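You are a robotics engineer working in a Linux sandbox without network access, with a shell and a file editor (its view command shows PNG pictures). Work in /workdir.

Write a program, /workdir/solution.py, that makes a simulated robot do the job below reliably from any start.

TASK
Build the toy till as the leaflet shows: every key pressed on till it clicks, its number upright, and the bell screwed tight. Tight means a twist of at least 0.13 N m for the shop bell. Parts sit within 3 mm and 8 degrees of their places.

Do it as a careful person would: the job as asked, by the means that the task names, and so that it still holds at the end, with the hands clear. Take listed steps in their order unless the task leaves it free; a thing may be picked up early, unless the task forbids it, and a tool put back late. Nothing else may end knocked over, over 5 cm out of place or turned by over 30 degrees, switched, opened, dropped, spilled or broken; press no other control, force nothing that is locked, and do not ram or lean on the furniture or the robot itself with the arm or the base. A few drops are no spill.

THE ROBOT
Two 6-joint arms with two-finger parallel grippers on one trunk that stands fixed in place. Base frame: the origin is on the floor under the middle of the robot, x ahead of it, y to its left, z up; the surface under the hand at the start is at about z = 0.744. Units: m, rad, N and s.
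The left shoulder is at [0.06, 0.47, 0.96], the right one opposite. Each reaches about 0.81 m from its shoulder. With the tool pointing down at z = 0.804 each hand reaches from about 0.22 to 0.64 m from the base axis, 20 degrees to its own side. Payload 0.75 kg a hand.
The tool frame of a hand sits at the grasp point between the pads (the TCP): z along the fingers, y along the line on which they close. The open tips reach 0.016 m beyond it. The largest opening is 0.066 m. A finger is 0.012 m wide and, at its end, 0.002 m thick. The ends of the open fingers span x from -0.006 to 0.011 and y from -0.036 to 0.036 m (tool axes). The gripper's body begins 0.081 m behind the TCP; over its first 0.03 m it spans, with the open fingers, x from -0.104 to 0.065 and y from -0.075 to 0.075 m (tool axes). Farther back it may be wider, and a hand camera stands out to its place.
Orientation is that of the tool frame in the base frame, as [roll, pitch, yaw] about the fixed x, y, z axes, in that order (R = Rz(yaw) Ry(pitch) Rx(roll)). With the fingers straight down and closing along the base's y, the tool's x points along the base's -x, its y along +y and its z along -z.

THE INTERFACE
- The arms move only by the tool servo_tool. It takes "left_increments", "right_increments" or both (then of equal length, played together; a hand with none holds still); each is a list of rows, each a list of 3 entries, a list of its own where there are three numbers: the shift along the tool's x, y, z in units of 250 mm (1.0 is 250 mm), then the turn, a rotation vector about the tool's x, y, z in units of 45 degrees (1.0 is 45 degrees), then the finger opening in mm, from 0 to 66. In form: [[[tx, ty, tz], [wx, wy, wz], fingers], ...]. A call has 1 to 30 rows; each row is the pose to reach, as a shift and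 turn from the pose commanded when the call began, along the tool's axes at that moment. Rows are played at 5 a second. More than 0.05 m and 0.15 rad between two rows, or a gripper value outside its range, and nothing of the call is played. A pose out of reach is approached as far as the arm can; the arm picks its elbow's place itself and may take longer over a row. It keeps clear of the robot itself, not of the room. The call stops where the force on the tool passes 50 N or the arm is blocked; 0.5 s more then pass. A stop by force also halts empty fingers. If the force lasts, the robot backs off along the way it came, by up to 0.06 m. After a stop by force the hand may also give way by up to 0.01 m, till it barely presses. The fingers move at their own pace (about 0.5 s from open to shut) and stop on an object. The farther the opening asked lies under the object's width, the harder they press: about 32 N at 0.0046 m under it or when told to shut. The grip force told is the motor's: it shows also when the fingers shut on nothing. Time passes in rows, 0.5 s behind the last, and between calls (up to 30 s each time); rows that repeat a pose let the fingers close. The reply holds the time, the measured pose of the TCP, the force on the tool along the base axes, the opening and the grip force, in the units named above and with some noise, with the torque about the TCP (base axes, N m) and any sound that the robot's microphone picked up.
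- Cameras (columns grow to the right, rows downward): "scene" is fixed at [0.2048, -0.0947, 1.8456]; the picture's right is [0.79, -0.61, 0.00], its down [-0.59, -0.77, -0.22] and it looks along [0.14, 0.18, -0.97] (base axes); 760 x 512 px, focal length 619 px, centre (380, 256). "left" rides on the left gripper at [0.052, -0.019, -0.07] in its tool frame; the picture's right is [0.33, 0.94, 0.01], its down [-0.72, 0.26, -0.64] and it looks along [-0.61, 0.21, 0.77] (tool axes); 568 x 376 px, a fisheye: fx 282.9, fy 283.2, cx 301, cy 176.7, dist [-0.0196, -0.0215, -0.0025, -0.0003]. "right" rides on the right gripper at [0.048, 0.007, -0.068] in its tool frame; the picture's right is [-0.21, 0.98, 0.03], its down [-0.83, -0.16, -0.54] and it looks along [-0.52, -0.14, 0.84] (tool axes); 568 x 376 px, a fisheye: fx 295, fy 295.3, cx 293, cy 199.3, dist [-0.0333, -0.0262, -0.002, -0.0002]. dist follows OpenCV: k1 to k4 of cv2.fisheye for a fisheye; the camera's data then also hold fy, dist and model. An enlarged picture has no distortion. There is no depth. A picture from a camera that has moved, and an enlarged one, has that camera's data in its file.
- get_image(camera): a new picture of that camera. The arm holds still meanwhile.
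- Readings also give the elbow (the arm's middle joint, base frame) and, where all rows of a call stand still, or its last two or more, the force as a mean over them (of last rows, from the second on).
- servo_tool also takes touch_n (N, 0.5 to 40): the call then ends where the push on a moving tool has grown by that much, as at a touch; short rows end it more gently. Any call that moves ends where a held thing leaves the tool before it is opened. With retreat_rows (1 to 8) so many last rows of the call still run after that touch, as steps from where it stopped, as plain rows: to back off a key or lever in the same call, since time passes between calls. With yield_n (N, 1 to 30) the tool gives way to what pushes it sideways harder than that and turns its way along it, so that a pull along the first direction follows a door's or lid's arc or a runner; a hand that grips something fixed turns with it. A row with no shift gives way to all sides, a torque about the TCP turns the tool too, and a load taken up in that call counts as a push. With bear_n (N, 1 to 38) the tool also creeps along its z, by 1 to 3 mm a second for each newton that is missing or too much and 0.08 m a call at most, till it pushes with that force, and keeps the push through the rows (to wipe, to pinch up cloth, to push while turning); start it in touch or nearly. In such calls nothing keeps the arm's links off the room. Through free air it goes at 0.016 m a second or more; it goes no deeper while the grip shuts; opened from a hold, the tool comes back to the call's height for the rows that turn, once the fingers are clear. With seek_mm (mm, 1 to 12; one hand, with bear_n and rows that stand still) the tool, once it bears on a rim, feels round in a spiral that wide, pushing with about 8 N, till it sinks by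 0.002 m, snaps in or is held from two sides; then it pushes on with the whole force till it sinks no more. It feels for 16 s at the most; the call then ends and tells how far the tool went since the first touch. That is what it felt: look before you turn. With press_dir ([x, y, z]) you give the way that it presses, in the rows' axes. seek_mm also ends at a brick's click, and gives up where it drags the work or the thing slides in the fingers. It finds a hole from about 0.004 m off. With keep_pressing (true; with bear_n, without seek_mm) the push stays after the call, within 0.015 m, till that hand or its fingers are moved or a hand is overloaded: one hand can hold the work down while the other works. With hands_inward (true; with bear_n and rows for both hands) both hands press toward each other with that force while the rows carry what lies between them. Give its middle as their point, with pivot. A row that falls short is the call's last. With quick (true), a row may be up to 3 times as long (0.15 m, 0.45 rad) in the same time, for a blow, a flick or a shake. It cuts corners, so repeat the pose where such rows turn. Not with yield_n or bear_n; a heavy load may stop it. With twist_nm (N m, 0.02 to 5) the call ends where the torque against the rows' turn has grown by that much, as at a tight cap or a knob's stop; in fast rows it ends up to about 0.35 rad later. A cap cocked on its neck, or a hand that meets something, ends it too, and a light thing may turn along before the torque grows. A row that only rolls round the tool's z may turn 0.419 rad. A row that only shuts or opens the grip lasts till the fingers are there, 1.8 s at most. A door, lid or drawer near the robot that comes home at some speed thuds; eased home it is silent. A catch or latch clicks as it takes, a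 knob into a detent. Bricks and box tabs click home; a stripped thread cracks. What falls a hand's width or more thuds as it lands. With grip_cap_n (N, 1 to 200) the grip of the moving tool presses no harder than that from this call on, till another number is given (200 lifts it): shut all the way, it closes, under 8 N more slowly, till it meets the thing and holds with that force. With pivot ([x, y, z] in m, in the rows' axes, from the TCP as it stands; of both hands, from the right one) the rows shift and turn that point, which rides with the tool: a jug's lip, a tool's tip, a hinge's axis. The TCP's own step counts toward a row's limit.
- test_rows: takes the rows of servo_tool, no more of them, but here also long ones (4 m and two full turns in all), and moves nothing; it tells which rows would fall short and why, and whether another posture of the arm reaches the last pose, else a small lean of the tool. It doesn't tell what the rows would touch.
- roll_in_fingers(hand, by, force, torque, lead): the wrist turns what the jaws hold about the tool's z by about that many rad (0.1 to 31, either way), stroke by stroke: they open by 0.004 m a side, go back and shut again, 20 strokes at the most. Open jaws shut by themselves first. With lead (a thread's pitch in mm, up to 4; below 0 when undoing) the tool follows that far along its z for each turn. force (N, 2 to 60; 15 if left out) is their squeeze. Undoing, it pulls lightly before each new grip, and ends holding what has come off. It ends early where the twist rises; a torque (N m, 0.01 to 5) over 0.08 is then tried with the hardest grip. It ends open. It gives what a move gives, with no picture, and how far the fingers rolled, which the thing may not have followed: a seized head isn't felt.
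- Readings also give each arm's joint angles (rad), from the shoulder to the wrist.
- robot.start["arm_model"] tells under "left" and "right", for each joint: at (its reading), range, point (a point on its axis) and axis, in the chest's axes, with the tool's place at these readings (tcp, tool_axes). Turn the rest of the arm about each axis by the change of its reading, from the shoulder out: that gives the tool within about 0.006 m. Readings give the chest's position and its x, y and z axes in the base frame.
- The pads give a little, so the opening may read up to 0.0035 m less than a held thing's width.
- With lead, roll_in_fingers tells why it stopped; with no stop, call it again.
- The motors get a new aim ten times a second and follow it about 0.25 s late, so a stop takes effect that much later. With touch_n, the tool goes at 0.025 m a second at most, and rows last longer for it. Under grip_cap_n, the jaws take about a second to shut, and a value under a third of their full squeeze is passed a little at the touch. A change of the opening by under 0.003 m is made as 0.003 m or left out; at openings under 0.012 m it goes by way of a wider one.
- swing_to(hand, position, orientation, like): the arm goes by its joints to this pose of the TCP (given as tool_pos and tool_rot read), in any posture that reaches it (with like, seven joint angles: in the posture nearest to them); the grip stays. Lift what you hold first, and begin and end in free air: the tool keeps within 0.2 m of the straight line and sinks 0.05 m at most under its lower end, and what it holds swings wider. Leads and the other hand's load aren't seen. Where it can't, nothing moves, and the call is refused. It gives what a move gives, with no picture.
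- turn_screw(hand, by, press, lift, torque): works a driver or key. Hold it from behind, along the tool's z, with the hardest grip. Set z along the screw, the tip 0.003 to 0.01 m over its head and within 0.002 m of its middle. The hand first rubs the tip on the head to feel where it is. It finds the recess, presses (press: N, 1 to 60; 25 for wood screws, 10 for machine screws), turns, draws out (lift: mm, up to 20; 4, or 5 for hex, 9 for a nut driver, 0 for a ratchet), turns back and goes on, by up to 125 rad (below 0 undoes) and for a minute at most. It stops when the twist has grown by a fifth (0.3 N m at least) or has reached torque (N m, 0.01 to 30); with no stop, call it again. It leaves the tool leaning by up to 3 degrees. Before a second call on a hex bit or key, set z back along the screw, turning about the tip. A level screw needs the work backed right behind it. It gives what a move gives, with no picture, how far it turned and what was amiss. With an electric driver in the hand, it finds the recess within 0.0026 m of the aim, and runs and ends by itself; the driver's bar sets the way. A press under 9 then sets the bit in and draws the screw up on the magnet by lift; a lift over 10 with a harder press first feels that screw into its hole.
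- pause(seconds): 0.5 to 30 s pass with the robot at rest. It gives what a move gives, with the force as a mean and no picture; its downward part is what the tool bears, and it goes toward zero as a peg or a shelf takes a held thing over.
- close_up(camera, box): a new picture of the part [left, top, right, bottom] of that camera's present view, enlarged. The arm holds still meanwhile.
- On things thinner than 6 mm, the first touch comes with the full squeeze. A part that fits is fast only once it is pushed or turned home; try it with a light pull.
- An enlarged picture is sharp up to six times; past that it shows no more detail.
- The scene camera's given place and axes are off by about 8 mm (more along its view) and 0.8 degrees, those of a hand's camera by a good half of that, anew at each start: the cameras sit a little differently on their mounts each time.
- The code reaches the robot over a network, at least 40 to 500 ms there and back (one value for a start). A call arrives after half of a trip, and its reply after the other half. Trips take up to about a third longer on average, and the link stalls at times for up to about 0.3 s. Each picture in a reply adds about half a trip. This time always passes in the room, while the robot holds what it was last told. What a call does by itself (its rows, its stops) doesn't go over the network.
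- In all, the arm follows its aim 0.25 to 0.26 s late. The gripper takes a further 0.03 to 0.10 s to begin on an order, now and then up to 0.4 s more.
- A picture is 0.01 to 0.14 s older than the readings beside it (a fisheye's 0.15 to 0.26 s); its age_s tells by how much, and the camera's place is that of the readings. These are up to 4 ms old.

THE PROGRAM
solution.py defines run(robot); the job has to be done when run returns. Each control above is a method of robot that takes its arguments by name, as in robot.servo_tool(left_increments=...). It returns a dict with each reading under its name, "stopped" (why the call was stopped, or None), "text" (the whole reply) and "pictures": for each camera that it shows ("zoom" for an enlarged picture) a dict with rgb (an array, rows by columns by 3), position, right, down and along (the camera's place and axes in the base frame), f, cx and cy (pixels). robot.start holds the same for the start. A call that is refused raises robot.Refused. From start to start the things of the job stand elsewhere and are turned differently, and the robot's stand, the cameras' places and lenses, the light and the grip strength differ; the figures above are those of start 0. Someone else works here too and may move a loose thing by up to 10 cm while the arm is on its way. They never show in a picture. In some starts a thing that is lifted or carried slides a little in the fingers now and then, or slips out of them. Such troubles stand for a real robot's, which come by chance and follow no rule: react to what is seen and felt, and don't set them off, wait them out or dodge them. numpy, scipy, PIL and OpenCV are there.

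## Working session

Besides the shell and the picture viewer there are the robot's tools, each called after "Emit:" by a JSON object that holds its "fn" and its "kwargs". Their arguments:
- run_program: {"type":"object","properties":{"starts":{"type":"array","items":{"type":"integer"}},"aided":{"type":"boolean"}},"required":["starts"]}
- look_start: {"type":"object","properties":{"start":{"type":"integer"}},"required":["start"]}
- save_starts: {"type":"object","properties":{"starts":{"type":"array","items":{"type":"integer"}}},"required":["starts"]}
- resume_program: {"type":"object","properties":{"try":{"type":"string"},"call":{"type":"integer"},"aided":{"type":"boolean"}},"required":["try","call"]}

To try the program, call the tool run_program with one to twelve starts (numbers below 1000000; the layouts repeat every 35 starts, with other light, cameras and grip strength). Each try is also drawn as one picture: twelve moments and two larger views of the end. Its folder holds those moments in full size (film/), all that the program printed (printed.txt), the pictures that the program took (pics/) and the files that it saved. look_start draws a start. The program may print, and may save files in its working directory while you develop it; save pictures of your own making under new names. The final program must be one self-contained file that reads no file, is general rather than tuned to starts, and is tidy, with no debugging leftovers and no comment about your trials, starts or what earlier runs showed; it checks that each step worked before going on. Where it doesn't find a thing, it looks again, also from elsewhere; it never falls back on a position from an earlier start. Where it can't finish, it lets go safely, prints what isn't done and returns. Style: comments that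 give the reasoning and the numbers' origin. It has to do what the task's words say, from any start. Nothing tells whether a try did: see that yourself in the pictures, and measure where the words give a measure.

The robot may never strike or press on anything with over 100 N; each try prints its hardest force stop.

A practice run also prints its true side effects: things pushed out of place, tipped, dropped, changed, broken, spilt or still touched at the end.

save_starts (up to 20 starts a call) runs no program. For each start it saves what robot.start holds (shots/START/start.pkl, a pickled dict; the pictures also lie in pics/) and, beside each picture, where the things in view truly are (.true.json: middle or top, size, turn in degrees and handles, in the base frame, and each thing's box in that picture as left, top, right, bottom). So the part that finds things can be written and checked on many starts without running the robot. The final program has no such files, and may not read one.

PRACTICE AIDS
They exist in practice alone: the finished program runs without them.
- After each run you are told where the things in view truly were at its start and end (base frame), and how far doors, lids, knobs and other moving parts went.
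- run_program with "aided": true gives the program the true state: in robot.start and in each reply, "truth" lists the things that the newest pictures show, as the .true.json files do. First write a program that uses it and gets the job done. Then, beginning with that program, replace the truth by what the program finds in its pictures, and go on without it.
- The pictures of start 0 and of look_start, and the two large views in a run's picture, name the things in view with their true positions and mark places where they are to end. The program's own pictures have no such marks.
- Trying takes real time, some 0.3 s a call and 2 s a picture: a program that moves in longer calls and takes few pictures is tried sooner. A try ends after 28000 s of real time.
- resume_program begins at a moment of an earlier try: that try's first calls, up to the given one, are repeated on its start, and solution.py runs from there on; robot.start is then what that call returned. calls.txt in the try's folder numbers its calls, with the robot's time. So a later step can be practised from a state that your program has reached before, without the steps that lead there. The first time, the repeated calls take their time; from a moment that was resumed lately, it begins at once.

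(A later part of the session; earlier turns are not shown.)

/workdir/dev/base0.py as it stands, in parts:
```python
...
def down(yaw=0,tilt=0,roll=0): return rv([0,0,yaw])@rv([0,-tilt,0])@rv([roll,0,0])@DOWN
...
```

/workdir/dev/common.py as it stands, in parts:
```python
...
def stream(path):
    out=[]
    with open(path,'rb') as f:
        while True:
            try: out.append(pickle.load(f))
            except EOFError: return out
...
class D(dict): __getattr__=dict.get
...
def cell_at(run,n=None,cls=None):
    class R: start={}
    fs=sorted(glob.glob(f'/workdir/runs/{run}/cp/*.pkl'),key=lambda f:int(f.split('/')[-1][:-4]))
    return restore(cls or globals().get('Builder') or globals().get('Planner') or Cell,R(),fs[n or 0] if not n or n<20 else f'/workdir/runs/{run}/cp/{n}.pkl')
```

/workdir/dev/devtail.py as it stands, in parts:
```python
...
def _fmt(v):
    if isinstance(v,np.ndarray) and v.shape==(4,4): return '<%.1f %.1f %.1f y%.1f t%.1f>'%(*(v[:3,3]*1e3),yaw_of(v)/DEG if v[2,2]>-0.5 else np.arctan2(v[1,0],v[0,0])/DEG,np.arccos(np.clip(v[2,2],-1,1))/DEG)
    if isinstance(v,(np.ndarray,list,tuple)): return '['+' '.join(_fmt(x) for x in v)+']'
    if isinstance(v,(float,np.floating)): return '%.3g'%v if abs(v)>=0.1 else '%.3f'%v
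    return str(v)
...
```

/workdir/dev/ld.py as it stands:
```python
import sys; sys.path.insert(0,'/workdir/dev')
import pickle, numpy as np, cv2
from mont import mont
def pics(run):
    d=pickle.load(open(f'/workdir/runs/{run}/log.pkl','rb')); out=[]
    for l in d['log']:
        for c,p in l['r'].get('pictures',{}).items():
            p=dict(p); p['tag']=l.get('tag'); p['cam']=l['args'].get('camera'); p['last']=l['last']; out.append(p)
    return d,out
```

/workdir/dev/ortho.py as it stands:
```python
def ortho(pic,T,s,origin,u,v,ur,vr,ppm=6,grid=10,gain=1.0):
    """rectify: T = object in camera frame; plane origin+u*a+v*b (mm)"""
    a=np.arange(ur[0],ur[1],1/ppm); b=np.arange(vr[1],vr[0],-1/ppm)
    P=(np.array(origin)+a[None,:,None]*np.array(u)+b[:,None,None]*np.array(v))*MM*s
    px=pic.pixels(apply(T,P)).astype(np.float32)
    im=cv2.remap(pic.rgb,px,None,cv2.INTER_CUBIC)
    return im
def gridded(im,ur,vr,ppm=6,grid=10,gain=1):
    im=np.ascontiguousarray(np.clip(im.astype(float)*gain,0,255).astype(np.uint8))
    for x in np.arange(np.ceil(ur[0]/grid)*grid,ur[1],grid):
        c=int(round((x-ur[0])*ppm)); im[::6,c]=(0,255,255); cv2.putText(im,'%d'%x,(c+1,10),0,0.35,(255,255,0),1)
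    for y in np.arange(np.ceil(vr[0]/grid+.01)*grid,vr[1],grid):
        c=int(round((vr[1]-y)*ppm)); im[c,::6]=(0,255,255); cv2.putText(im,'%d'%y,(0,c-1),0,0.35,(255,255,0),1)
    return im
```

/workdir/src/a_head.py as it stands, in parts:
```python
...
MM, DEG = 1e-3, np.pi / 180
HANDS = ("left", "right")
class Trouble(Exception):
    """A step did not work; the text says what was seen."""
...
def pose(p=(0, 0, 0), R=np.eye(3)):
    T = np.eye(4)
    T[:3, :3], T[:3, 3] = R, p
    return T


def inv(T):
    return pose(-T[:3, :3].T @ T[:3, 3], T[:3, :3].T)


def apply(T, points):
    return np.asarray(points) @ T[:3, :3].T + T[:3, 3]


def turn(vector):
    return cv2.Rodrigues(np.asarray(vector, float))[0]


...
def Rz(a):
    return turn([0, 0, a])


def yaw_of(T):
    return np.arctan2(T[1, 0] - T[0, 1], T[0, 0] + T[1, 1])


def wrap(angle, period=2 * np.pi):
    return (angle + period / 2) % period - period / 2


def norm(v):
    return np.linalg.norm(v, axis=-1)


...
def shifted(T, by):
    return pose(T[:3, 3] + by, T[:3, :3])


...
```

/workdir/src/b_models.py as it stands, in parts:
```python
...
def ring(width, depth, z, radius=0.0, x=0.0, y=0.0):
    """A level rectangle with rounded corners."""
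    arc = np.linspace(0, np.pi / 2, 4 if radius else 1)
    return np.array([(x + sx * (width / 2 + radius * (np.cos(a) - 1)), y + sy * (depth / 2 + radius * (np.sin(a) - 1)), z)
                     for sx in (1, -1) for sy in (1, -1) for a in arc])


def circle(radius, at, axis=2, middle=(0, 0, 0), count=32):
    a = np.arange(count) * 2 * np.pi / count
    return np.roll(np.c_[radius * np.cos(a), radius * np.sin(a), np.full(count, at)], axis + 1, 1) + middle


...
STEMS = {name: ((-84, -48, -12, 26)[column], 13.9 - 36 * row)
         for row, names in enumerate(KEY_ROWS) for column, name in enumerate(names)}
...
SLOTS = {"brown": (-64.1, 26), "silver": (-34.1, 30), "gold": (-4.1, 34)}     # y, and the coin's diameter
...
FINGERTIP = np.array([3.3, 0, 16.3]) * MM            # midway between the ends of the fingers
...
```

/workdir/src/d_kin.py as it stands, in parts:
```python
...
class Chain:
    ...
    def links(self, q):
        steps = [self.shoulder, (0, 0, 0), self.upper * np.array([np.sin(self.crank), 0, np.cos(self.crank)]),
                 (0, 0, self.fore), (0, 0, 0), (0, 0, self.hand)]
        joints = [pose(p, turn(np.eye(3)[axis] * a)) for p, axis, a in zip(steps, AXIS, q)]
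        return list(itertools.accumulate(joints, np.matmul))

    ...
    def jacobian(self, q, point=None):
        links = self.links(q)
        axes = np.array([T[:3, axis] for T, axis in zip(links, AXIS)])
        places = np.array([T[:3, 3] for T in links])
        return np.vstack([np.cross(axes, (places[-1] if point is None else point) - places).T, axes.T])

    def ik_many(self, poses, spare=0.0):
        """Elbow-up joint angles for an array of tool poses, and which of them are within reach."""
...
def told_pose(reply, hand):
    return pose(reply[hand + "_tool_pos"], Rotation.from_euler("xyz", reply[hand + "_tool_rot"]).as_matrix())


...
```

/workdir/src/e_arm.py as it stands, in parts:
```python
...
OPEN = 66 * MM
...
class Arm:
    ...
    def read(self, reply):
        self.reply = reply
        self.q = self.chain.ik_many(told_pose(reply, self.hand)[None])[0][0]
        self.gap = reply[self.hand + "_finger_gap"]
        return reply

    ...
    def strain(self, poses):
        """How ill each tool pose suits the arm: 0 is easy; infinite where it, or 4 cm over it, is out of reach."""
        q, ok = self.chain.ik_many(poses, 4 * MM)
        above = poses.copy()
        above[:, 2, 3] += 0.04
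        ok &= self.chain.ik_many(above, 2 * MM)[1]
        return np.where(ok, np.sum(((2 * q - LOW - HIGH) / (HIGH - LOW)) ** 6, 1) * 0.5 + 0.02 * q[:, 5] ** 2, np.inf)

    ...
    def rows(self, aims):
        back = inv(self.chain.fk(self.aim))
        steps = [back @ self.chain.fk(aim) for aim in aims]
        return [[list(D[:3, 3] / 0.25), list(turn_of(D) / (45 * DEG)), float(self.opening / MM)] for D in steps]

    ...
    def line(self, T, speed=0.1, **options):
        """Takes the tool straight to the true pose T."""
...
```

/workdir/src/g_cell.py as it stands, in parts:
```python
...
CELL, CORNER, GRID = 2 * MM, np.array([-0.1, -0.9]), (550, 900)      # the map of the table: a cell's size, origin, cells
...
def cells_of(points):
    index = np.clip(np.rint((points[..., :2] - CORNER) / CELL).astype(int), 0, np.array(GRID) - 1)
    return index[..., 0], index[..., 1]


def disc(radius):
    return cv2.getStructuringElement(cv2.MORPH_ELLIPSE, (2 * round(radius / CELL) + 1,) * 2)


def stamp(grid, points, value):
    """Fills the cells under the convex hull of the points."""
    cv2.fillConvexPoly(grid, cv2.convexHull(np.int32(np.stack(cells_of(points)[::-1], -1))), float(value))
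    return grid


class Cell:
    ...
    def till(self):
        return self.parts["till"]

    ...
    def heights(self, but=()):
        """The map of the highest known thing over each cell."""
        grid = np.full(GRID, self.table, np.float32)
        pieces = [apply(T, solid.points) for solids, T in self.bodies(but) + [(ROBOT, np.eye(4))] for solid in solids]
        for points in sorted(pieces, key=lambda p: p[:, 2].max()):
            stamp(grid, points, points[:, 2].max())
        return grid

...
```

```bash
cd /workdir && cat src/f_find.py; cat dev/common.py dev/devtail.py dev/show.py dev/build.sh; tail -60 solution.py | head -5; cat /tmp/x.py
```

```text
# ---------------------------------------------------------------- finding things

def on_level(pic, pixels, z):
    """Where the pixels' rays meet the level z."""
    rays = pic.rays(np.asarray(pixels, float)) @ pic.pose[:3, :3].T
    return pic.pose[:3, 3] + rays * (z - pic.pose[2, 3]) / np.minimum(rays[..., 2:], -0.05)


def blobs(mask, least):
    """Outlines of the mask's patches of at least so many pixels, largest first."""
    found = cv2.findContours(mask.astype(np.uint8), cv2.RETR_EXTERNAL, cv2.CHAIN_APPROX_SIMPLE)[0]
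    return sorted((c[:, 0] for c in found if cv2.contourArea(c) >= least), key=cv2.contourArea, reverse=True)


def find_till(pic, table, solids=TILL):
    """Looks for the till anywhere in a picture: tries each large red patch, turned each of four ways."""
    best = Fit(None)
    for patch in blobs(pic.log[..., 0] - pic.log[..., 1] > 0.65, 1500)[:2]:
        middle, sides, angle = cv2.minAreaRect(on_level(pic, patch, table + 0.04)[:, :2].astype(np.float32))
        if not 0.1 < min(sides) < 0.3:
            continue
        for quarter in range(4):
            T = inv(pic.pose) @ pose([*middle, table], Rz((angle + 90 * quarter) * DEG))
            for reach, slack in ((0.04, 3 * MM), (0.015, MM), (0.004, 0.4 * MM)):
                fit = fit_shape(pic, solids, T, belief([0.03] * 3 + [0.07, 0.07, 0.2]), reach, pic.fingers, slack)
                T = fit.T
            best = max(best, fit, key=lambda f: f.share)
    return best


SURE = 0.75                                          # a sighting that scores this needs no second one
COLOURS = ("grey", "red", "blue", "green", "yellow", "brown", "wood")


def colours_of(pic, logs):
    """Numbers into COLOURS. The picture's grey things, which are mostly table, set the white balance."""
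    tint = (pic.log - pic.log[..., 1:2])[::8, ::8].reshape(-1, 3)
    greys = tint[(norm(tint) < 0.2) & (pic.log[::8, ::8, 1].ravel() > 4.3)]
    r, g, b = np.moveaxis(logs - (np.median(greys, 0) if len(greys) > 200 else 0), -1, 0)
    return np.select([r - g > 0.72, (b - r > 0.35) & (b - g > 0.12), (g - r > 0.25) & (g > b), (g - b > 0.55) & (g - b > 1.8 * (r - g)),
                      r - g > 0.32, r - b > 0.25], range(1, 7), 0)


class Overview:
    """A wide picture, shrunk to about 1.2 mm a pixel and sorted into bare table and patches of colour."""

    def __init__(self, pic, table):
        self.pic, self.table = pic, table
        distance = apply(inv(pic.pose), on_level(pic, pic.size / 2, table))[2]
        self.step = max(1, round(1.2 * MM * pic.f / distance))
        self.per_m = pic.f / distance / self.step
        log = pic.blurred(0.7 * self.step)[::self.step, ::self.step]
        self.colours = colours_of(pic, log)
        ground = on_level(pic, np.indices(log.shape[:2])[::-1].transpose(1, 2, 0) * self.step, table)
        light = log.mean(2)
        slope = np.hypot(*np.gradient(light))
        self.hidden = self.covered(pic.fingers, 3)
        # The table is the smooth grey that hangs together over a hand's breadth at least. The leaflet's
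        # paper is lighter by 0.2 or more, and the robot's own plate darker by 0.6.
        smooth = (self.colours == 0) & (slope < 0.02) & ~self.hidden
        count, labels = cv2.connectedComponents(cv2.erode(smooth.astype(np.uint8), np.ones((3, 3))), connectivity=4)
        areas = np.bincount(labels.ravel(), minlength=count)
        shades = np.bincount(labels.ravel(), light.ravel(), count) / np.maximum(areas, 1)
        central = smooth & (np.abs(ground[..., 0] - 0.45) < 0.19) & (np.abs(ground[..., 1]) < 0.55)
        usual = np.median(light[central if central.sum() > 200 else ~self.hidden])
        wide = (areas > (0.05 * self.per_m) ** 2) & (shades < usual + 0.15) & (shades > usual - 0.5) & (np.arange(count) > 0)
        self.bare = cv2.dilate(wide[labels].astype(np.uint8), np.ones((3, 3))) > 0
        # White and chrome parts are grey too, but their tops are lighter than what lies round them.
        self.light = light - cv2.medianBlur(np.uint8(np.clip(100 * (light - 3.1), 0, 255)), 61) / 100 > 3.1 + 0.12
        self.stuff = ((self.colours >= COLOURS.index("brown")) | (self.colours == 0) & (light > usual + 0.1)) & ~self.bare
        self.stuff &= ~self.hidden

    def shows(self, mask, points):
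        """Which of the room's points fall on the mask."""
        px = self.pic.pixels(apply(inv(self.pic.pose), points))
        index = np.clip(np.rint(px / self.step), 0, np.array(mask.shape[::-1]) - 1).astype(int)
        return mask[index[:, 1], index[:, 0]] & self.pic.inside(px)

    def covered(self, bodies, margin):
        """The pixels that bodies in the camera's frame cover."""
        mask = np.zeros(self.colours.shape, np.uint8)
        for solids, T in bodies:
            for solid in solids:
                px = np.clip(self.pic.pixels(apply(T, solid.points)) / self.step, -3e4, 3e4)
                cv2.fillConvexPoly(mask, cv2.convexHull(px.round().astype(np.int32)), 1)
        return cv2.dilate(mask, np.ones((2 * margin + 1,) * 2)) > 0

    def patches(self, colour, known):
        """The patches of a colour that lie on the table and that no known body explains: (pixel, length in m)."""
        explained = self.covered(known, 2)
        mask = (self.colours == COLOURS.index(colour)) & ~self.bare & ~self.hidden & ~explained
        if colour == "grey":
            mask = cv2.morphologyEx(np.uint8(mask & self.light), cv2.MORPH_CLOSE, np.ones((5, 5)))
        for blob in blobs(cv2.morphologyEx(np.uint8(mask), cv2.MORPH_OPEN, np.ones((2, 2))), (5 * MM * self.per_m) ** 2):
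            middle, sides, _ = cv2.minAreaRect(blob)
            around = middle + circle(max(sides) / 2 + 0.025 * self.per_m, 0)[None, :, :2]
            pixel = np.array(middle) * self.step
            point = on_level(self.pic, pixel, self.table + 0.015)
            if sample(np.float32(self.bare | explained), around).mean() > 0.2 and in_reach(point):
                yield pixel, max(sides) * self.step * apply(inv(self.pic.pose), point)[2] / self.pic.f


def in_reach(point):
    """Within 0.81 m of a shoulder, and ahead of the robot's own plate."""
    return point[0] > 0.15 and np.hypot(point[0] - 0.06, abs(point[1]) - 0.47) < 0.81


def standing(T, spread=3 * MM):
    """The prior of a thing at rest at pose T: the cameras' height is good to 1.5 mm, their tilt to 0.01."""
    return belief([spread, spread, 1.5 * MM, 0.01, 0.01, 0.2], T)


def rack_round(part, T):
    """The piece of the wooden rack that hides a standing coin's lowest 10 mm."""
    if part.name not in SLOTS or abs(T[2, 1]) > 0.3:
        return []
    level = pose(T[:3, 3] - [0, 0, part.radius], Rz(np.arctan2(-T[0, 1], T[1, 1])))
    return [([RACK_PIECE], level)]


RACK_PIECE = block(None, 60, 40, -4, 10)


def settle(pic, part, T, others, reach):
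    """Fits a part that is at rest near pose T. Gives its pose and the share of its outline found."""
    back = inv(pic.pose)
    for slack in (0.8 * MM, 0.3 * MM):
        hiding = others + [(solids, back @ P) for solids, P in rack_round(part, T)]
        fit = fit_shape(pic, part.solids, back @ T, standing(T, max(reach, 3 * MM)), reach, hiding, slack)
        T, reach = pic.pose @ fit.T, 1.5 * MM
    return T, fit.share


def locate(pic, part, pixel, reach, level, rests, others):
    """The best fit of a part that lies on a level, in any of these ways, about this pixel."""
    back, guesses = inv(pic.pose), []
    for rest, period in rests:
        for yaw in np.arange(0, period - 1e-3, 15 * DEG):
            T = pose([0, 0, level + 4 * MM * bool(rack_round(part, rest))], Rz(yaw)) @ rest
            middle = apply(T, part.middle) + [0, 0, 5 * MM * bool(rack_round(part, rest))]
            T = shifted(T, on_level(pic, pixel, middle[2]) - middle)
            hiding = others + [(solids, back @ P) for solids, P in rack_round(part, T)]
            per_m = pic.f / (back @ T)[2, 3]
            points, normals, owners = outline(pic, (part.solids, back @ T), hiding, max(3, part.radius * per_m / 10))
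            if len(points) >= 12:
                looks = np.array([LOOKS[part.solids[k].look] for k in owners])
                shift, _, score = best_shift(pic, pic.pixels(apply(back @ T, points)), normals, looks,
                                             max(reach, 0.6 * part.radius) * per_m)
                guesses.append((score, shifted(T, on_level(pic, pixel + shift, middle[2]) - on_level(pic, pixel, middle[2]))))
    fits = [settle(pic, part, T, others, 0.15 * part.radius) for _, T in sorted(guesses, key=lambda g: -g[0])[:3]]
    return max(fits, key=lambda f: f[1], default=(None, 0))


def seen_on(pic, T, points, normal, others):
    """Log colours of points on a face of the body at T, and which of them the camera sees."""
    seen = apply(inv(pic.pose) @ T, points)
    facing = unit(pic.pose[:3, 3] - apply(T, points)) @ (T[:3, :3] @ normal) > 0.17
    clear = first_hits(seen / seen[:, 2:], others)[0] > seen[:, 2] - MM
    return sample(pic.log, pic.pixels(seen)[None])[0], facing & clear & pic.inside(pic.pixels(seen), 2)


def sign_match(pic, part, T, others):
    """How well the key's top at pose T shows its sign (1 is perfect); None where the top can't be seen."""
    grid = (np.indices((42, 42))[::-1].reshape(2, -1).T - 20.5) / 2
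    logs, visible = seen_on(pic, T, np.c_[grid, np.full(len(grid), 7.5)] * MM * part.scale, Z, others)
    if visible[np.abs(grid).max(1) < 8].mean() < 0.9:
        return None
    ink = np.exp(logs[:, 0]).reshape(42, 42) * (1 if part.colour in ("blue", "green") else -1)
    if ink[6:-6, 6:-6].std() < 0.08 * abs(ink.mean()):
        return 0.0

    def match(name, quarters=0):
        return cv2.matchTemplate(cv2.GaussianBlur(np.rot90(ink, quarters), (0, 0), 0.7), SIGNS[name], cv2.TM_CCOEFF_NORMED).max()

    rivals = [match(name, k) for row in KEY_ROWS if part.name in row for name in row for k in range(4)]
    return match(part.name) * (match(part.name) >= max(rivals, default=0))


def screen_match(pic, part, T, others):
    """How well the display at pose T shows a screen in front, none behind, and a hole below, none on top."""
    def face(points, normal):
        logs, visible = seen_on(pic, T, np.array(points) * MM * part.scale, normal, others)
        return logs[visible] if visible.mean() > 0.4 else None

    tests = []
    for side in (-1, 1):
        logs = face([(x, 12 * side, z) for z in (-6, 1, 8) for x in range(-28, 29, 4)], side * Y)
        if logs is not None:
            tests.append((np.median(logs[:, 2] - logs[:, 0]) < 0.25) == (side < 0))
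        middle, beside = (face([(x, y, 20 * side) for x in (-d, d) for y in (-3, 3)], side * Z) for d in (3, 18))
        if middle is not None and beside is not None:
            tests.append((middle.mean() < beside.mean() - 0.2) == (side < 0))
    return 0.0 if not all(tests) else 1.0 if len(tests) == 2 else None


def inside_of(pic, part, T, others):
    """Log colours from all over the inner part of a body's picture, and the share of it that is in view."""
    body = inv(pic.pose) @ T
    solids = part.solids[:2 if part.name == "bell" else 1]
    px = pic.pixels(apply(body, np.vstack([solid.points for solid in solids])))
    grid = px.min(0) + np.ptp(px, axis=0) * np.indices((24, 24)).reshape(2, -1).T / 23
    grid = grid[first_hits(pic.rays(grid), [(solids, body)])[1] >= 0]
    grid = grid.mean(0) + 0.85 * (grid - grid.mean(0))
    which = first_hits(pic.rays(grid), [(solids, body)] + others + [(s, inv(pic.pose) @ P) for s, P in rack_round(part, T)])[1]
    visible = (which < len(solids)) & pic.inside(grid, 2)
    return sample(pic.log, grid[None])[0][visible], visible.mean()


def judge(pic, part, T, share, others):
    """Is the thing whose outline fits at T this part? Gives a score (0: no), its pose, and whether its turn is sure."""
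    logs, in_view = inside_of(pic, part, T, others) if share > 0.6 else (None, 0)
    if in_view < 0.45:
        return 0.0, T, False
    coloured = np.mean(colours_of(pic, logs) == COLOURS.index(part.colour))
    darkest, lightest = np.percentile(logs[:, 1], [4, 96])
    note("judge", part.name, T, share, in_view, coloured, lightest - darkest)
    # Chrome mirrors the lamps and the dark robot; the other grey parts, but for the keys, are plain.
    if part.colour == "grey" and part.name not in STEMS and (lightest - darkest > 0.85) != (part.name == "bell"):
        return 0.0, T, False
    for _, level in rack_round(part, T):
        logs, visible = seen_on(pic, level, ring(20, 24, 10) * MM, Z, others + [(part.solids, inv(pic.pose) @ T)])
        coloured *= np.any(colours_of(pic, logs)[visible] >= COLOURS.index("brown"))
    score = share * min(1, in_view + 0.25) * (coloured > 0.4)
    if len(part.lookalikes) == 1:
        return score * (share > 0.72), T, True
    # Of the turns with the same outline, take one whose marks are seen, else one that has them out of sight;
    # of equals, the first, which is T itself.
    matches = [(sign_match if part.name in STEMS else screen_match)(pic, part, T @ S, others) for S in part.lookalikes]
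    best = int(np.argmax([(0.7 if match is None else match) - 1e-3 * k for k, match in enumerate(matches)]))
    if matches[best] is None:
        return 0.5 * score, T @ part.lookalikes[best], False
    return score * matches[best] * (matches[best] > 0.7), T @ part.lookalikes[best], True


def identify(pic, point, length, level, candidates, others, fallen):
    """Which of the candidate parts lies about this point? Gives judge's verdict and the part."""
    pixel, fits, verdicts = pic.pixels(apply(inv(pic.pose), point)), {}, []
    for part in candidates:
        if part.radius not in fits:                  # keys of one colour share a fit
            fits[part.radius] = locate(pic, part, pixel, abs(length / 2 - part.radius), level,
                                       part.rests if fallen else part.rests[:1], others)
        score, T, sure = judge(pic, part, *fits[part.radius], others)
        verdicts.append((score * (fallen or score > 0 and T[2, 2] > 0.9), T, sure, part))
    return max(verdicts, key=lambda v: v[0])
import sys,time,glob; sys.path.insert(0,'/workdir/dev')
from ld import *
for f in sorted(glob.glob('/workdir/src/[a-y]_*.py'))+['/workdir/dev/ba.py']: exec(compile(open(f).read(),f,'exec'))
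np.set_printoptions(precision=1,suppress=True,linewidth=200)
def fing(ch,gap): return [(FINGERS[s],inv(ch.mount)@pose([0,s*gap/2,0])) for s in(1,-1)]
def calpic(p,CH):
    h=p['cam']; c=CH[h]; q=c.ik_many(toolT(p['last'],h)[None])[0][0]
    pic=Picture(p,c.fk(q+c.offsets)@c.mount); pic.others=fing(c,p['last'][h+'_finger_gap']); return pic
exec(open('/workdir/dev/ortho.py').read())
def note(*a): pass
def stream(path):
    out=[]
    with open(path,'rb') as f:
        while True:
            try: out.append(pickle.load(f))
            except EOFError: return out
def looks(run,lo=0,hi=10**9):
    out=[]
    for d in stream(f'/workdir/runs/{run}/looks.pkl'):
        if not lo<=d['n']<=hi: continue
        rgb=cv2.imdecode(d['png'],1) if d['file'] is None else np.ascontiguousarray(cv2.imread(f"/workdir/runs/{run}/pics/{d['file']}")[...,::-1])
        p=Picture(dict(rgb=rgb,f=d['f'],cx=d['centre'][0]+.5,cy=d['centre'][1]+.5),d['pose'],[(FINGERS[s],inv(d['mount'])@pose([0,s*d['gap']/2,0])) for s in(1,-1)])
        p.n,p.hand,p.q,p.gap,p.mount=d['n'],d['hand'],d['q'],d['gap'],d['mount']; out.append(p)
    return out
def start_of(run):
    st,d=pickle.load(open(sorted(glob.glob(f'/workdir/runs/{run}/cp/*.pkl'),key=lambda f:int(f.split('/')[-1][:-4]))[0],'rb'))
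    for p in st['pictures'].values(): p['rgb']=np.zeros(p['shape'],np.uint8)
    return st,d[1]
import json
NAMES={'till body':'till','cash insert':'drawer','display post':'post','price display':'display','paper roll':'roll','gold play coin':'gold','silver play coin':'silver','brown play coin':'brown',**{f'number {w} key':str(i) for i,w in enumerate('zero one two three four five six seven eight nine'.split())}}
def truth(s,till):
    T={NAMES[t['name']]:pose([*t['centre'][:2],t['foot_top_z'][0]],Rz(t['yaw']*DEG)) for t in json.load(open(glob.glob(f'/workdir/shots/{s}/pics/*scene.true.json')[0]))['things']}
    return {k:till@inv(T['till'])@v for k,v in T.items()}
class D(dict): __getattr__=dict.get
def adjust(make,par,O,free=None,its=9,reach=.008):
    """O: [pic,guess,scale,others,prior]"""
    for it in range(its):
        sl=(1.0 if it<its/3 else 0.5 if it<its*2/3 else 0.25)*MM; F=[]
        for pic,g,s,oth,pr in O:
            f=fit_shape(pic,[x.resized(s) for x in make(D(par))],g,pr,reach,oth,sl); f.guess,f.prior=g,pr; F.append(f)
        par,sd,r=bundle(lambda p:make(D(p)),par,free or list(par),[(o[0],f,o[2]) for o,f in zip(O,F) if f.share>.4],sig=0.7,slack=sl)
    print(round(r,2),' '.join(f'{k}={par[k]:.2f}({sd[k]:.2f})' for k in sd),np.round([f.share*100 for f in F]).astype(int))
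    return par,F
_t=open('/workdir/dev/devtail.py').read(); _pk=pickle; _ST={}
exec(_t[_t.index('def _fmt'):_t.index('def note')]+_t[_t.index('def restore'):_t.index('_run=run')])
def cell_at(run,n=None,cls=None):
    class R: start={}
    fs=sorted(glob.glob(f'/workdir/runs/{run}/cp/*.pkl'),key=lambda f:int(f.split('/')[-1][:-4]))
    return restore(cls or globals().get('Builder') or globals().get('Planner') or Cell,R(),fs[n or 0] if not n or n<20 else f'/workdir/runs/{run}/cp/{n}.pkl')

# ======== development harness (never part of the final program)
import pickle as _pk, time as _tm, os as _os, traceback as _tb
_ST={'n':0,'t':0,'fits':0}
def _fmt(v):
    if isinstance(v,np.ndarray) and v.shape==(4,4): return '<%.1f %.1f %.1f y%.1f t%.1f>'%(*(v[:3,3]*1e3),yaw_of(v)/DEG if v[2,2]>-0.5 else np.arctan2(v[1,0],v[0,0])/DEG,np.arccos(np.clip(v[2,2],-1,1))/DEG)
    if isinstance(v,(np.ndarray,list,tuple)): return '['+' '.join(_fmt(x) for x in v)+']'
    if isinstance(v,(float,np.floating)): return '%.3g'%v if abs(v)>=0.1 else '%.3f'%v
    return str(v)
def note(*a):
    with open('notes.txt','a') as f: print('#%d %.0fs'%(_ST['n'],_ST['t']),*[_fmt(v) for v in a],file=f)
class _Rec:
    def __init__(s,r): s._r=r; s.start=r.start; s.Refused=r.Refused
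    def __getattr__(s,name):
        def call(**k):
            r=getattr(s._r,name)(**k); _ST['n']+=1; _ST['t']=r.get('t',_ST['t'])
            with open('calls.pkl','ab') as f: _pk.dump((_ST['n'],name,k,{a:b for a,b in r.items() if a!='pictures'}),f)
            extra=[l for l in r['text'].split('\n') if not l.startswith(('t:','left_','right_','chest','left joints','right joints'))]
            if name not in('close_up','get_image','test_rows') and (extra or r['stopped']): note('  REPLY',name,extra)
            return r
        return call
_look=Arm.look
def _look2(self,points):
    pic=_look(self,points); pic.n=_ST['n']
    d={k:v for k,v in pic.__dict__.items() if k in('pose','f','centre','n')}
    d.update(hand=self.hand,q=self.q,gap=self.gap,mount=self.chain.mount,file=max((f for f in _os.listdir('pics') if f.endswith('zoom.png')),key=lambda f:int(f.split('_')[0])) if _os.path.isdir('pics') and any(f.endswith('zoom.png') for f in _os.listdir('pics')) else None)
    if d['file'] is None: d['png']=cv2.imencode('.png',pic.rgb)[1]
    with open('looks.pkl','ab') as f: _pk.dump(d,f)
    return pic
Arm.look=_look2
_fit=fit_shape
def fit_shape(pic,solids,*a,**k):
    fit=_fit(pic,solids,*a,**k)
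    if fit.found is not None and hasattr(pic,'n'):
        with open('fits.pkl','ab') as f: _pk.dump((pic.n,len(solids),fit.share,fit.T,pic.pixels(apply(fit.T,fit.found[0])).astype(np.float16),fit.found[4]),f)
    return fit
def _state(cell):
    return dict(cell={k:v for k,v in cell.__dict__.items() if k not in('robot','arms','parts')},start=_ST['start'],
        arms={h:({k:(v.name if k=='part' and v else v) for k,v in a.__dict__.items() if k not in('robot','chain','reply')},a.chain.__dict__) for h,a in cell.arms.items()},
        parts={n:{k:getattr(p,k) for k in('pose','score','sure','done')} for n,p in cell.parts.items()})
def checkpoint(cell,tag):
    import zlib
    _os.makedirs('cp',exist_ok=True); open('cp/%d.pkl'%_ST['n'],'wb').write(zlib.compress(_pk.dumps(_state(cell)),1)); note('CHECKPOINT',tag)
def restore(cls,robot,path):
    import zlib
    d=_pk.loads(zlib.decompress(open(path,'rb').read())); st=d['start']; now=robot.start; robot.start=_ST['start']=st
    for p in st['pictures'].values(): p['rgb']=np.zeros(p['shape'],np.uint8)
    c=cls(robot); c.__dict__.update(d['cell']); c.parts=kit(c.scale); _ST['n']=int(path.split('/')[-1][:-4])
    for n,v in d['parts'].items(): c.parts[n].__dict__.update(v)
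    for h,(a,ch) in d['arms'].items():
        c.arms[h].__dict__.update(a); c.arms[h].chain.__dict__.update(ch); c.arms[h].part=c.parts.get(a['part'])
    for p in st['pictures'].values(): del p['rgb']
    if 'left_tool_pos' in now:
        for a in c.arms.values(): a.read(now)
    return c
_run=run
def run(robot):
    t0=_tm.time(); c0=_tm.process_time()
    _ST['start']={**robot.start,'pictures':{c:{**{k:v for k,v in p.items() if k!='rgb'},'shape':p['rgb'].shape} for c,p in robot.start['pictures'].items()}}
    try: _run(_Rec(robot))
    except Exception: note(_tb.format_exc()); print(_tb.format_exc()[-600:])
    print('real %.0f s, cpu %.0f s'%(_tm.time()-t0,_tm.process_time()-c0))
# usage: show.py RUN cols scale n1 n2 a-b ... : looks with their last fits per shape -> /tmp/a.png
exec(open('/workdir/dev/common.py').read())
run,cols,sc=sys.argv[1],int(sys.argv[2]),float(sys.argv[3]); want=[]
run=[r.split('/')[-1] for r in sorted(glob.glob('/workdir/runs/'+run.replace('_','_start')))][0]
for a in sys.argv[4:]: want+=list(range(int(a.split('-')[0]),int(a.split('-')[-1])+1))
try: F=stream(f'/workdir/runs/{run}/fits.pkl')
except FileNotFoundError: F=[]
out=[]
for p in looks(run,min(want),max(want)):
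    if p.n not in want: continue
    im=p.rgb.copy(); G={}
    for f in F:
        if f[0]==p.n and (f[1] not in G or f[2]>=G[f[1]][2]-0.1): G[f[1]]=f
    for f in G.values():
        for u,k in zip(f[4].astype(float),f[5]): cv2.circle(im,(int(round(u[0]*8)),int(round(u[1]*8))),8,(0,255,0) if k else (255,0,255),-1,cv2.LINE_AA,3)
    im=np.ascontiguousarray(im[::-1,::-1]); cv2.putText(im,'#%d '%p.n+' '.join('%.2f'%f[2] for f in G.values()),(5,25),0,0.8,(255,255,0),2); out.append(im)
mont(out,cols,scale=sc)
#!/bin/bash
# usage: dev/build.sh [experiment.py]  -> solution.py with the dev harness
cd /workdir; cat src/[a-z]_*.py $1 dev/devtail.py > solution.py; python3 -c "import solution"
import pickle as _pk, time as _tm, os as _os, traceback as _tb
_ST={'n':0,'t':0,'fits':0}
def _fmt(v):
    if isinstance(v,np.ndarray) and v.shape==(4,4): return '<%.1f %.1f %.1f y%.1f t%.1f>'%(*(v[:3,3]*1e3),yaw_of(v)/DEG if v[2,2]>-0.5 else np.arctan2(v[1,0],v[0,0])/DEG,np.arccos(np.clip(v[2,2],-1,1))/DEG)
    if isinstance(v,(np.ndarray,list,tuple)): return '['+' '.join(_fmt(x) for x in v)+']'


def run(robot):
    cell = Cell(robot)
    cell.measure_up()
    cell.survey()
    checkpoint(cell,'survey')
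    print({n:round(float(p.score),2) for n,p in cell.parts.items() if p.score<SURE})
```

```bash
cd /workdir && ls runs/010_start44 runs/010_start44/film | head -40; cat runs/010_start44/printed.txt | head -20; OMP_NUM_THREADS=1 python3 -c "
exec(open('/workdir/dev/common.py').read())
for r in ('010_start44','010_start30','010_start40'):
    c=cell_at(r); print(r,c.scale,c.table)
    print({n:_fmt(p.pose) for n,p in c.parts.items() if p.pose is not None})
"
```

```text
runs/010_start44:
calls.pkl
calls.txt
cp
film
film.png
fits.pkl
looks.pkl
notes.txt
pics
printed.txt
solution.py

runs/010_start44/film:
00_0s.png
01_11s.png
02_22s.png
03_34s.png
04_46s.png
05_59s.png
06_64s.png
07_76s.png
08_87s.png
09_99s.png
10_111s.png
11_121s.png
{}
real 147 s, cpu 15 s
010_start44 1.0065660749976448 0.7472723159272119
{'till': '<518.6 -32.0 747.3 y-78.4 t0.0>', 'drawer': '<563.3 206.7 746.9 y-134.8 t0.7>', 'bell': '<396.3 -161.1 755.7 y10.5 t0.1>', '7': '<374.1 321.7 754.2 y49.4 t0.1>', '8': '<572.6 421.9 753.8 y165.8 t0.1>', '9': '<342.6 60.1 754.2 y-159.4 t0.1>', '4': '<529.7 438.9 754.9 y-63.2 t0.1>', '5': '<314.4 213.5 755.0 y-26.9 t0.0>', '6': '<413.3 191.5 754.4 y135.1 t0.1>', '1': '<295.3 351.9 754.6 y4.3 t0.0>', '2': '<391.1 276.8 755.4 y-104.3 t0.2>', '3': '<372.1 -24.0 754.4 y-150.5 t0.0>', '0': '<335.8 120.5 755.1 y171.9 t0.1>', 'total': '<417.5 142.8 752.1 y70.4 t0.3>', 'brown': '<457.7 -282.7 764.6 y102.5 t0.2>', 'silver': '<467.7 -327.9 766.8 y102.5 t0.4>', 'gold': '<447.1 -235.6 768.9 y103.4 t0.7>', 'roll': '<554.4 -498.8 764.9 y95.4 t0.0>', 'post': '<703.3 -175.0 781.0 y-4.9 t0.3>', 'display': '<379.7 -334.9 767.1 y-69.1 t0.3>'}
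010_start30 0.9533328468618263 0.7485970642242651
{'till': '<428.0 -46.1 748.6 y-117.6 t0.0>', 'drawer': '<483.3 276.0 749.3 y91.0 t0.5>', 'bell': '<361.0 -299.2 757.5 y-4.2 t0.1>', '7': '<349.1 133.8 755.2 y86.5 t0.1>', '8': '<678.1 166.9 754.0 y142.3 t0.2>', '9': '<349.6 244.2 754.9 y109.8 t0.4>', '4': '<232.2 -188.1 754.6 y95.3 t0.2>', '5': '<269.3 175.3 754.9 y126.1 t0.1>', '6': '<630.1 160.0 753.2 y29.3 t0.1>', '1': '<628.7 344.6 754.8 y64.8 t0.1>', '2': '<234.6 151.2 755.1 y28.9 t0.5>', '3': '<277.5 116.0 756.3 y-67.5 t0.1>', '0': '<411.3 379.0 755.1 y22.8 t0.1>', 'total': '<424.0 111.1 751.6 y95.5 t0.2>', 'brown': '<287.3 -294.3 765.3 y80.7 t0.1>', 'silver': '<294.8 -249.0 767.1 y80.9 t0.2>', 'gold': '<280.2 -337.7 768.6 y80.6 t0.2>', 'roll': '<280.7 -19.6 764.8 y149.0 t0.2>', 'post': '<461.6 -393.7 780.7 y70.0 t0.4>', 'display': '<449.1 -488.8 767.6 y-50.6 t0.1>'}
010_start40 0.9513229411045 0.7468142963466503
{'till': '<561.1 35.0 746.8 y-47.9 t0.0>', 'drawer': '<576.4 353.1 745.2 y-80.2 t1.0>', 'bell': '<560.8 -315.4 756.2 y-7.1 t0.3>', '7': '<315.1 469.4 752.4 y-173.0 t0.5>', '8': '<457.9 330.0 753.0 y70.4 t0.2>', '9': '<308.7 49.4 753.8 y118.2 t0.1>', '4': '<375.7 437.9 753.4 y9.3 t0.1>', '5': '<329.7 82.5 752.9 y75.7 t0.5>', '6': '<506.0 180.6 753.4 y17.4 t0.2>', '1': '<311.1 307.8 752.9 y-173.9 t0.3>', '2': '<369.0 -72.8 753.6 y179.4 t0.1>', '3': '<543.3 215.9 753.8 y60.6 t0.1>', '0': '<373.3 177.1 753.7 y-171.3 t0.1>', 'total': '<360.3 244.8 751.1 y84.5 t0.1>', 'brown': '<342.9 -237.7 763.8 y100.5 t0.0>', 'silver': '<298.4 -350.9 765.2 y120.3 t0.1>', 'gold': '<350.8 -280.9 767.0 y100.7 t0.1>', 'roll': '<721.2 -317.6 763.4 y156.8 t0.3>', 'post': '<575.6 -249.3 778.3 y28.8 t0.6>', 'display': '<440.6 -54.0 765.5 y107.2 t0.2>'}
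```

View /workdir/shots/9/pics/000_scene.png

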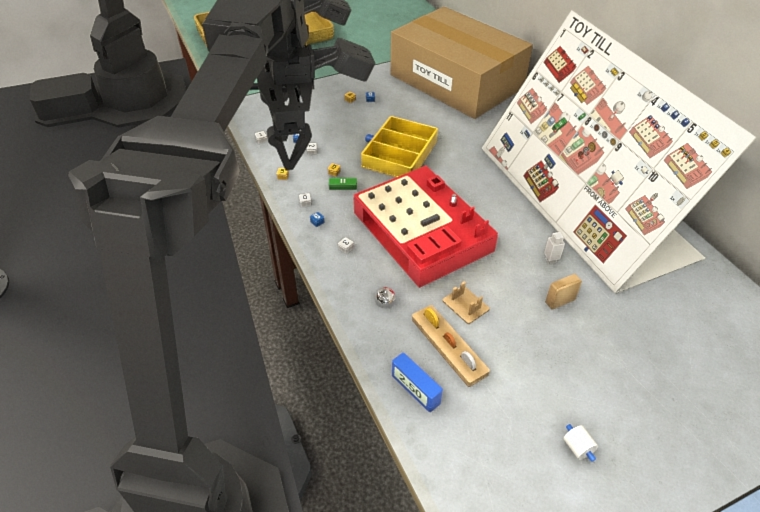

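```bash
cd /workdir && cat > /tmp/k.py <<'E'
exec(open('/workdir/dev/common.py').read())
for run in ('010_start44','010_start30','010_start57'):
  c=cell_at(run); calls=stream(f'runs/{run}/calls.pkl')
  for h in HANDS:
    ch=c.arms[h].chain; cmd=None; rows=[]
    for n,name,k,r in calls:
        if name=='swing_to' and k['hand']==h: cmd=pose(k['position'],Rotation.from_euler('xyz',k['orientation']).as_matrix())
        elif name=='servo_tool' and h+'_increments' in k and cmd is not None:
            t,w,_=k[h+'_increments'][-1]; cmd=cmd@pose(np.array(t)*.25,turn(np.array(w)*45*DEG))
        else: continue
        q=ch.ik_many(told_pose(r,h)[None])[0][0]; a=ch.ik_many(cmd[None])[0][0]
        tau=ch.jacobian(q).T@np.r_[r[h+'_contact_force'],r[h+'_wrist_torque']]
        L=ch.links(q); g=[]
        for li,pts in ((1,[(0,0,.2),(.1,0,0)]),(2,[(0,0,.2)]),(4,[(0,0,.1)]),(5,[(.1,0,0)])):
            for p in pts:
                J=ch.jacobian(q,apply(L[li],p))[2].copy(); J[li+1:]=0; g.append(J)
        rows.append((a-q,tau,np.array(g)))
    out=[]
    for j in range(6):
        A=np.array([np.r_[-d[j],g[:,j],1] for d,t,g in rows]); b=np.array([t[j] for d,t,g in rows])
        x=np.linalg.lstsq(A,b,rcond=1e-6)[0]; out.append('%.0f(%.2f)'%(x[0],np.std(A@x-b)))
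    print(run,h,len(rows),*out)
E
OMP_NUM_THREADS=1 python3 /tmp/k.py
```

```text
010_start44 left 27 31(0.49) -13(0.82) 136(1.43) -6(0.20) -77(1.45) 5(0.05)
010_start44 right 26 31(0.56) -27(0.45) 178(1.33) -2(0.18) -78(1.83) 5(0.05)
010_start30 left 29 11(0.53) -15(0.35) 125(1.23) -15(0.16) -105(1.57) 6(0.06)
010_start30 right 29 2(0.58) -40(0.52) 156(1.36) -13(0.22) -56(1.74) 7(0.05)
010_start57 left 27 24(0.46) -7(0.91) 213(1.18) -10(0.19) -18(1.67) 5(0.05)
010_start57 right 29 -8(0.41) -25(0.51) 181(1.13) -12(0.20) -139(1.59) 7(0.05)
```

```bash
cd /workdir && cat > src/h_plan.py <<'E'


# ---------------------------------------------------------------- planning grasps and places

LEEWAY = 5 * MM                                      # between each open finger and the part
REGRASP = 2.5                                        # the cost of setting a part down and taking it anew
DRAWN = 62 * MM                                      # the drawer stands out this far when the hand lets go of it
STOPOVERS = [(0.27, 0)] + [(x, side * y) for side in (1, -1) for x, y in ((0.27, 0.13), (0.38, 0.16), (0.36, 0.32), (0.42, 0.5))]


def askew(tools):
    """Each tool pose turned and leant about its fingertips; the closing fingers then bring the part into line."""
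    tips = tools[:, :3, 3] + tools[:, :3, :3] @ FINGERTIP
    for yaw, lean in itertools.product((0, -20 * DEG, 20 * DEG), np.array([0, -12, 12, -22, 22]) * DEG):
        leant = tools.copy()
        leant[:, :3, :3] = Rz(yaw) @ Rotation.from_rotvec(np.cross(Z, tools[:, :3, 1]) * lean).as_matrix() @ tools[:, :3, :3]
        leant[:, :3, 3] = tips - leant[:, :3, :3] @ FINGERTIP + Z * abs(lean) * 0.015
        yield leant, 15 * yaw ** 2 + 25 * lean ** 2


class Planner(Cell):
    """Chooses hands, grasps and places by their costs. Hands always come and go straight up and down."""

    def __init__(self, robot):
        super().__init__(robot)
        self.site = None                             # where the till is built

    def obstacles(self, part):
        """Maps of heights, each with what it costs to dip into it: known things, their nearness, and the clutter."""
        known = self.heights([part])
        clutter = self.clutter.copy()
        if part.pose is not None:                    # right beside a part, the views can't tell how high things are
            stamp(clutter, part.pose[:3, 3] + circle(part.radius + 0.02, 0), self.table)
        return [(cv2.dilate(known, disc(2 * MM)), np.inf), (cv2.dilate(known, disc(6 * MM)), 0.4), (clutter, 4.0)]

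    def crowding(self, arm, tools, openings, obstacles):
        """The cost of what the hand would touch, or nearly, at each of these poses."""
        cost = np.zeros(len(tools))
        for opening in np.unique(openings):
            some, hull = openings == opening, arm.hull(min(opening, OPEN))
            clouds = np.float32(hull @ tools[some, :3, :3].transpose(0, 2, 1) + tools[some, None, :3, 3])
            low, cells = clouds[..., 2] - np.interp(hull[:, 2], [-0.03, 0.01], [4 * MM, -MM]), cells_of(clouds)
            cost[some] = sum(np.where(np.any(low < heights[cells], 1), price, 0) for heights, price in obstacles)
        return cost

    def holds(self, arm, part, poses, obstacles, seating=False, grasps=None, loosely=False):
        """The cost of each grasp, and the tool's pose for it, with the part at each of these poses (all the same way up)."""
        grasps, widths = grasps or (part.grasps, part.widths)
        local = (part.twins[:, None] @ grasps).reshape(-1, 4, 4)
        up = poses[0, 2, :3] @ local[:, :3, :3]
        tilt = np.arccos(np.clip(-up[:, 2], -1, 1))
        # The bell is turned by the wrist, so there the tool must be upright. Elsewhere a tilt only makes aiming harder.
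        usable = np.flatnonzero((tilt < (3 if seating and part.name == "bell" else 55) * DEG) & (np.abs(up[:, 1]) < 0.3))
        which = usable % len(grasps)
        bias = (tilt[usable] / ((18 if seating else 45) * DEG)) ** 2 + 20 * up[usable, 1] ** 2
        plain = (poses[:, None] @ local[usable]).reshape(-1, 4, 4)
        slot = (np.arange(len(poses))[:, None] * len(grasps) + which).ravel()
        openings = np.tile(widths[which], len(poses)) + LEEWAY * (1 if seating else 4 if loosely else 2)
        best, best_tools = np.full(len(poses) * len(grasps), np.inf), np.zeros((len(poses) * len(grasps), 4, 4))
        for tools, extra in askew(plain) if loosely and len(plain) else [(plain, 0)]:
            cost = arm.strain(tools) + np.tile(bias, len(poses)) + extra
            ok = np.flatnonzero(np.isfinite(cost))
            cost[ok] += self.crowding(arm, tools[ok], openings[ok], obstacles)
            if seating:                              # the camera sees more of the till when it looks inward
                cost += 0.4 + 3 * np.sum(tools[:, :2, 0] * (tools[:, :2, 3] - self.till.pose[:2, 3]), 1)
            better = np.flatnonzero(cost < best[slot])
            better = better[np.argsort(-cost[better])]
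            best[slot[better]], best_tools[slot[better]] = cost[better], tools[better]
        return best.reshape(len(poses), -1), best_tools.reshape(len(poses), -1, 4, 4)

    def seat_of(self, part):
        """Where the hand has to bring a part: its place, but for the drawer, which is then pushed home."""
        return self.till.pose @ shifted(part.place, -Y * DRAWN * self.scale * (part.name == "drawer"))

    def footprint(self, site, margin=0.0):
        """The corners of what the till needs of the table; till the drawer is in, with room for it and a finger in front."""
        front = -100 if self.parts["drawer"].done else -225
        return apply(site, ring(220 * self.scale + 2 * margin / MM, (82 - front) * self.scale + 2 * margin / MM, 0, 0,
                                0, (82 + front) / 2 * self.scale) * MM)

    def free_spots(self, part):
        """Places with room for the part and the fingers round it, one near each of some handy points."""
        free = np.uint8(self.floor & (self.heights([part]) < self.table + MM))
        room = cv2.distanceTransform(stamp(free, self.footprint(self.site), 0), cv2.DIST_L2, 5)[::4, ::4] * CELL
        room -= norm(part.points[:, :2]).max()
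        places = CORNER + np.argwhere(room > 0.015) * 4 * CELL
        merit = np.minimum(room[room > 0.015], 0.045)
        return np.unique([places[np.argmax(merit - 0.3 * norm(places - near))] for near in STOPOVERS if len(places)], axis=0)

    def stopovers(self, part, obstacles):
        """Poses on free table, upright and, for a part that isn't, on its sides too; and each arm's holds on them."""
        ways = [] if part.name in SLOTS else [np.eye(3)]
        if abs(part.pose[2, 1]) > 0.5 if part.name in SLOTS else part.pose[2, 2] < 0.9:
            ways += [(rest @ S)[:3, :3] for rest, _ in part.rests[1:] for S in part.lookalikes]
        ways = [ways[k] for k in np.unique(np.round([R[2] for R in ways], 3) + 0.0, axis=0, return_index=True)[1]]
        groups = [np.array([pose([*spot, self.table - (part.points @ R[2]).min()], Rz(yaw) @ R)
                            for spot in self.free_spots(part) for yaw in np.arange(12) * 30 * DEG]) for R in ways]
        groups = [poses for poses in groups if len(poses)]
        costs = [np.vstack([np.zeros((0, len(part.grasps)))] + [self.holds(arm, part, poses, obstacles)[0] for poses in groups])
                 for arm in self.arms.values()]
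        return [T for poses in groups for T in poses], np.array(costs)

    def plan(self, part, park=False):
        """The first leg of the part's cheapest way to its seat: arm, grasp's number, tool's pose, and the stopover if any."""
        arms, obstacles = list(self.arms.values()), self.obstacles(part)
        if park:
            onward = np.array([self.holds(arm, part, (self.site @ part.place)[None], [])[0][0] for arm in arms]).clip(0, 20)
            direct = np.full_like(onward, np.inf)
        else:
            onward = direct = np.array([self.holds(arm, part, self.seat_of(part)[None], obstacles, True)[0][0] for arm in arms])
        picks = [self.holds(arm, part, part.pose[None], obstacles) for arm in arms]
        if not any(np.isfinite(cost).any() for cost, _ in picks):
            picks = [self.holds(arm, part, part.pose[None], obstacles, loosely=True) for arm in arms]
        pick = np.array([cost[0] for cost, _ in picks])
        stopover = None
        if np.min(pick + direct) > pick.min() + onward.min() + REGRASP:
            poses, costs = self.stopovers(part, obstacles)
            for _ in range(4 * bool(poses)):         # each round allows one more stopover on the way
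                via = costs + np.min(costs + onward[:, None], (0, 2))[:, None] + REGRASP
                onward = np.minimum(direct, via.min(1))
                k, grasp = np.unravel_index(np.argmin(pick + onward), pick.shape)
                stopover = poses[via[k, :, grasp].argmin()] if onward[k, grasp] < direct[k, grasp] else None
                if park:
                    break
        total = pick + (direct if stopover is None else onward)
        k, grasp = np.unravel_index(total.argmin(), pick.shape)
        note("plan", part.name, arms[k].hand, pick[k, grasp], total.min(), picks[k][1][0, grasp], stopover)
        if np.isinf(total.min()):
            raise Trouble(f"no hand can take the {part} from where it lies")
        return arms[k], part.widths[grasp], picks[k][1][0, grasp], stopover

    def sites(self):
        """Places for building the till, best first: on free table, and with every seat in reach of an upright hand."""
        poses = np.array([pose([x, y, self.table], Rz(yaw)) for x in np.arange(0.30, 0.53, 0.02)
                          for y in np.arange(-0.2, 0.21, 0.02) for yaw in np.arange(24) * 15 * DEG])
        shoulders = np.array([arm.chain.shoulder[:2] for arm in self.arms.values()])[:, None]
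        low, high = (f(self.footprint(np.eye(4), 0.012), 0) for f in (np.min, np.max))
        ground = np.array(list(itertools.product(*np.linspace(low[:2], high[:2], 20).T, [0], [1])))
        cells = cells_of(ground @ poses.transpose(0, 2, 1))
        # The till itself must stand on the table; the drawer in front of it only needs free air.
        blocked = np.maximum(self.heights(self.parts.values()), self.clutter) > self.table + MM
        cost = 2.0 * np.sum(blocked[cells] | ~self.floor[cells] & (ground[:, 1] > -0.09), 1)
        for part in list(self.parts.values())[1:]:
            hand_at = part.place[:, 3] - [0, 0.17 * (part.name == "drawer"), 0, 0]
            # An upright tool reaches 0.59 m from the shoulder, a tilted one 0.7 m.
            costs = (np.maximum(norm((poses @ hand_at)[:, :2] - shoulders) - 0.56, 0) / 0.06) ** 2
            if part.name == "bell":
                costs *= 12
            if part.pose is not None:
                away = norm(part.pose[:2, 3] - shoulders)
                costs += (away > max(0.66, away.min())) * (30 if part.name in SLOTS else 2 * REGRASP)
                at = np.einsum("nji,nj->ni", poses[:, :2, :2], part.pose[:2, 3] - poses[:, :2, 3])
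                in_the_way = norm(at - at.clip(low[:2], high[:2])) < part.radius
                cost += in_the_way * (100 if part.name in SLOTS else 0.8 if part.name in STEMS else 1.6)
            cost += costs.min(0)
        cost += 0.3 * np.abs(wrap(np.arctan2(poses[:, 1, 0], poses[:, 0, 0]) - yaw_of(self.till.pose)))
        note("site", poses[cost.argmin()], cost.min())
        return poses[np.argsort(cost)[:40]]
E
cat > /tmp/t.py <<'E'
exec(open('/workdir/dev/common.py').read())
def note(*a): print(*[_fmt(v) for v in a])
for r in ('010_start44','010_start30'):
    c=cell_at(r); t=time.time(); c.site=c.sites()[0]; print(time.time()-t)
    c.till.pose=c.site
    fp=np.float32(c.footprint(np.eye(4),0.012)); lo,hi=fp.min(0)[:2],fp.max(0)[:2]
    for p in list(c.parts.values())[1:]:
        at=(inv(c.site)@p.pose)[:2,3]
        if norm(at-at.clip(lo,hi))<p.radius: t=time.time(); p.pose=c.plan(p,True)[3]; print('park %.2f'%(time.time()-t))
    for p in list(c.parts.values())[1:]:
        for k in range(4):
            t=time.time()
            try: so=c.plan(p)[3]
            except Trouble as e: print(e); break
            if so is None: break
            p.pose=so
        p.pose=c.till.pose@p.place; p.done=True
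E
OMP_NUM_THREADS=1 python3 /tmp/t.py
```

```text
site <420.0 20.0 747.3 y-165.0 t0.0> 11.6
0.22552990913391113
plan drawer left 0.075 2.72 <492.8 212.3 783.3 y-134.8 t179.3> <604.0 276.0 747.3 y180.0 t0.0>
park 0.13
plan 9 left inf inf <0.0 0.0 0.0 y0.0 t90.0> NoneTraceback (most recent call last):
  File "/tmp/t.py", line 9, in <module>
    if norm(at-at.clip(lo,hi))<p.radius: t=time.time(); p.pose=c.plan(p,True)[3]; print('park %.2f'%(time.time()-t))
                                                               ~~~~~~^^^^^^^^
  File "/workdir/src/h_plan.py", line 129, in plan
    raise Trouble(f"no hand can take the {part} from where it lies")
Trouble: no hand can take the key 9 from where it lies
```

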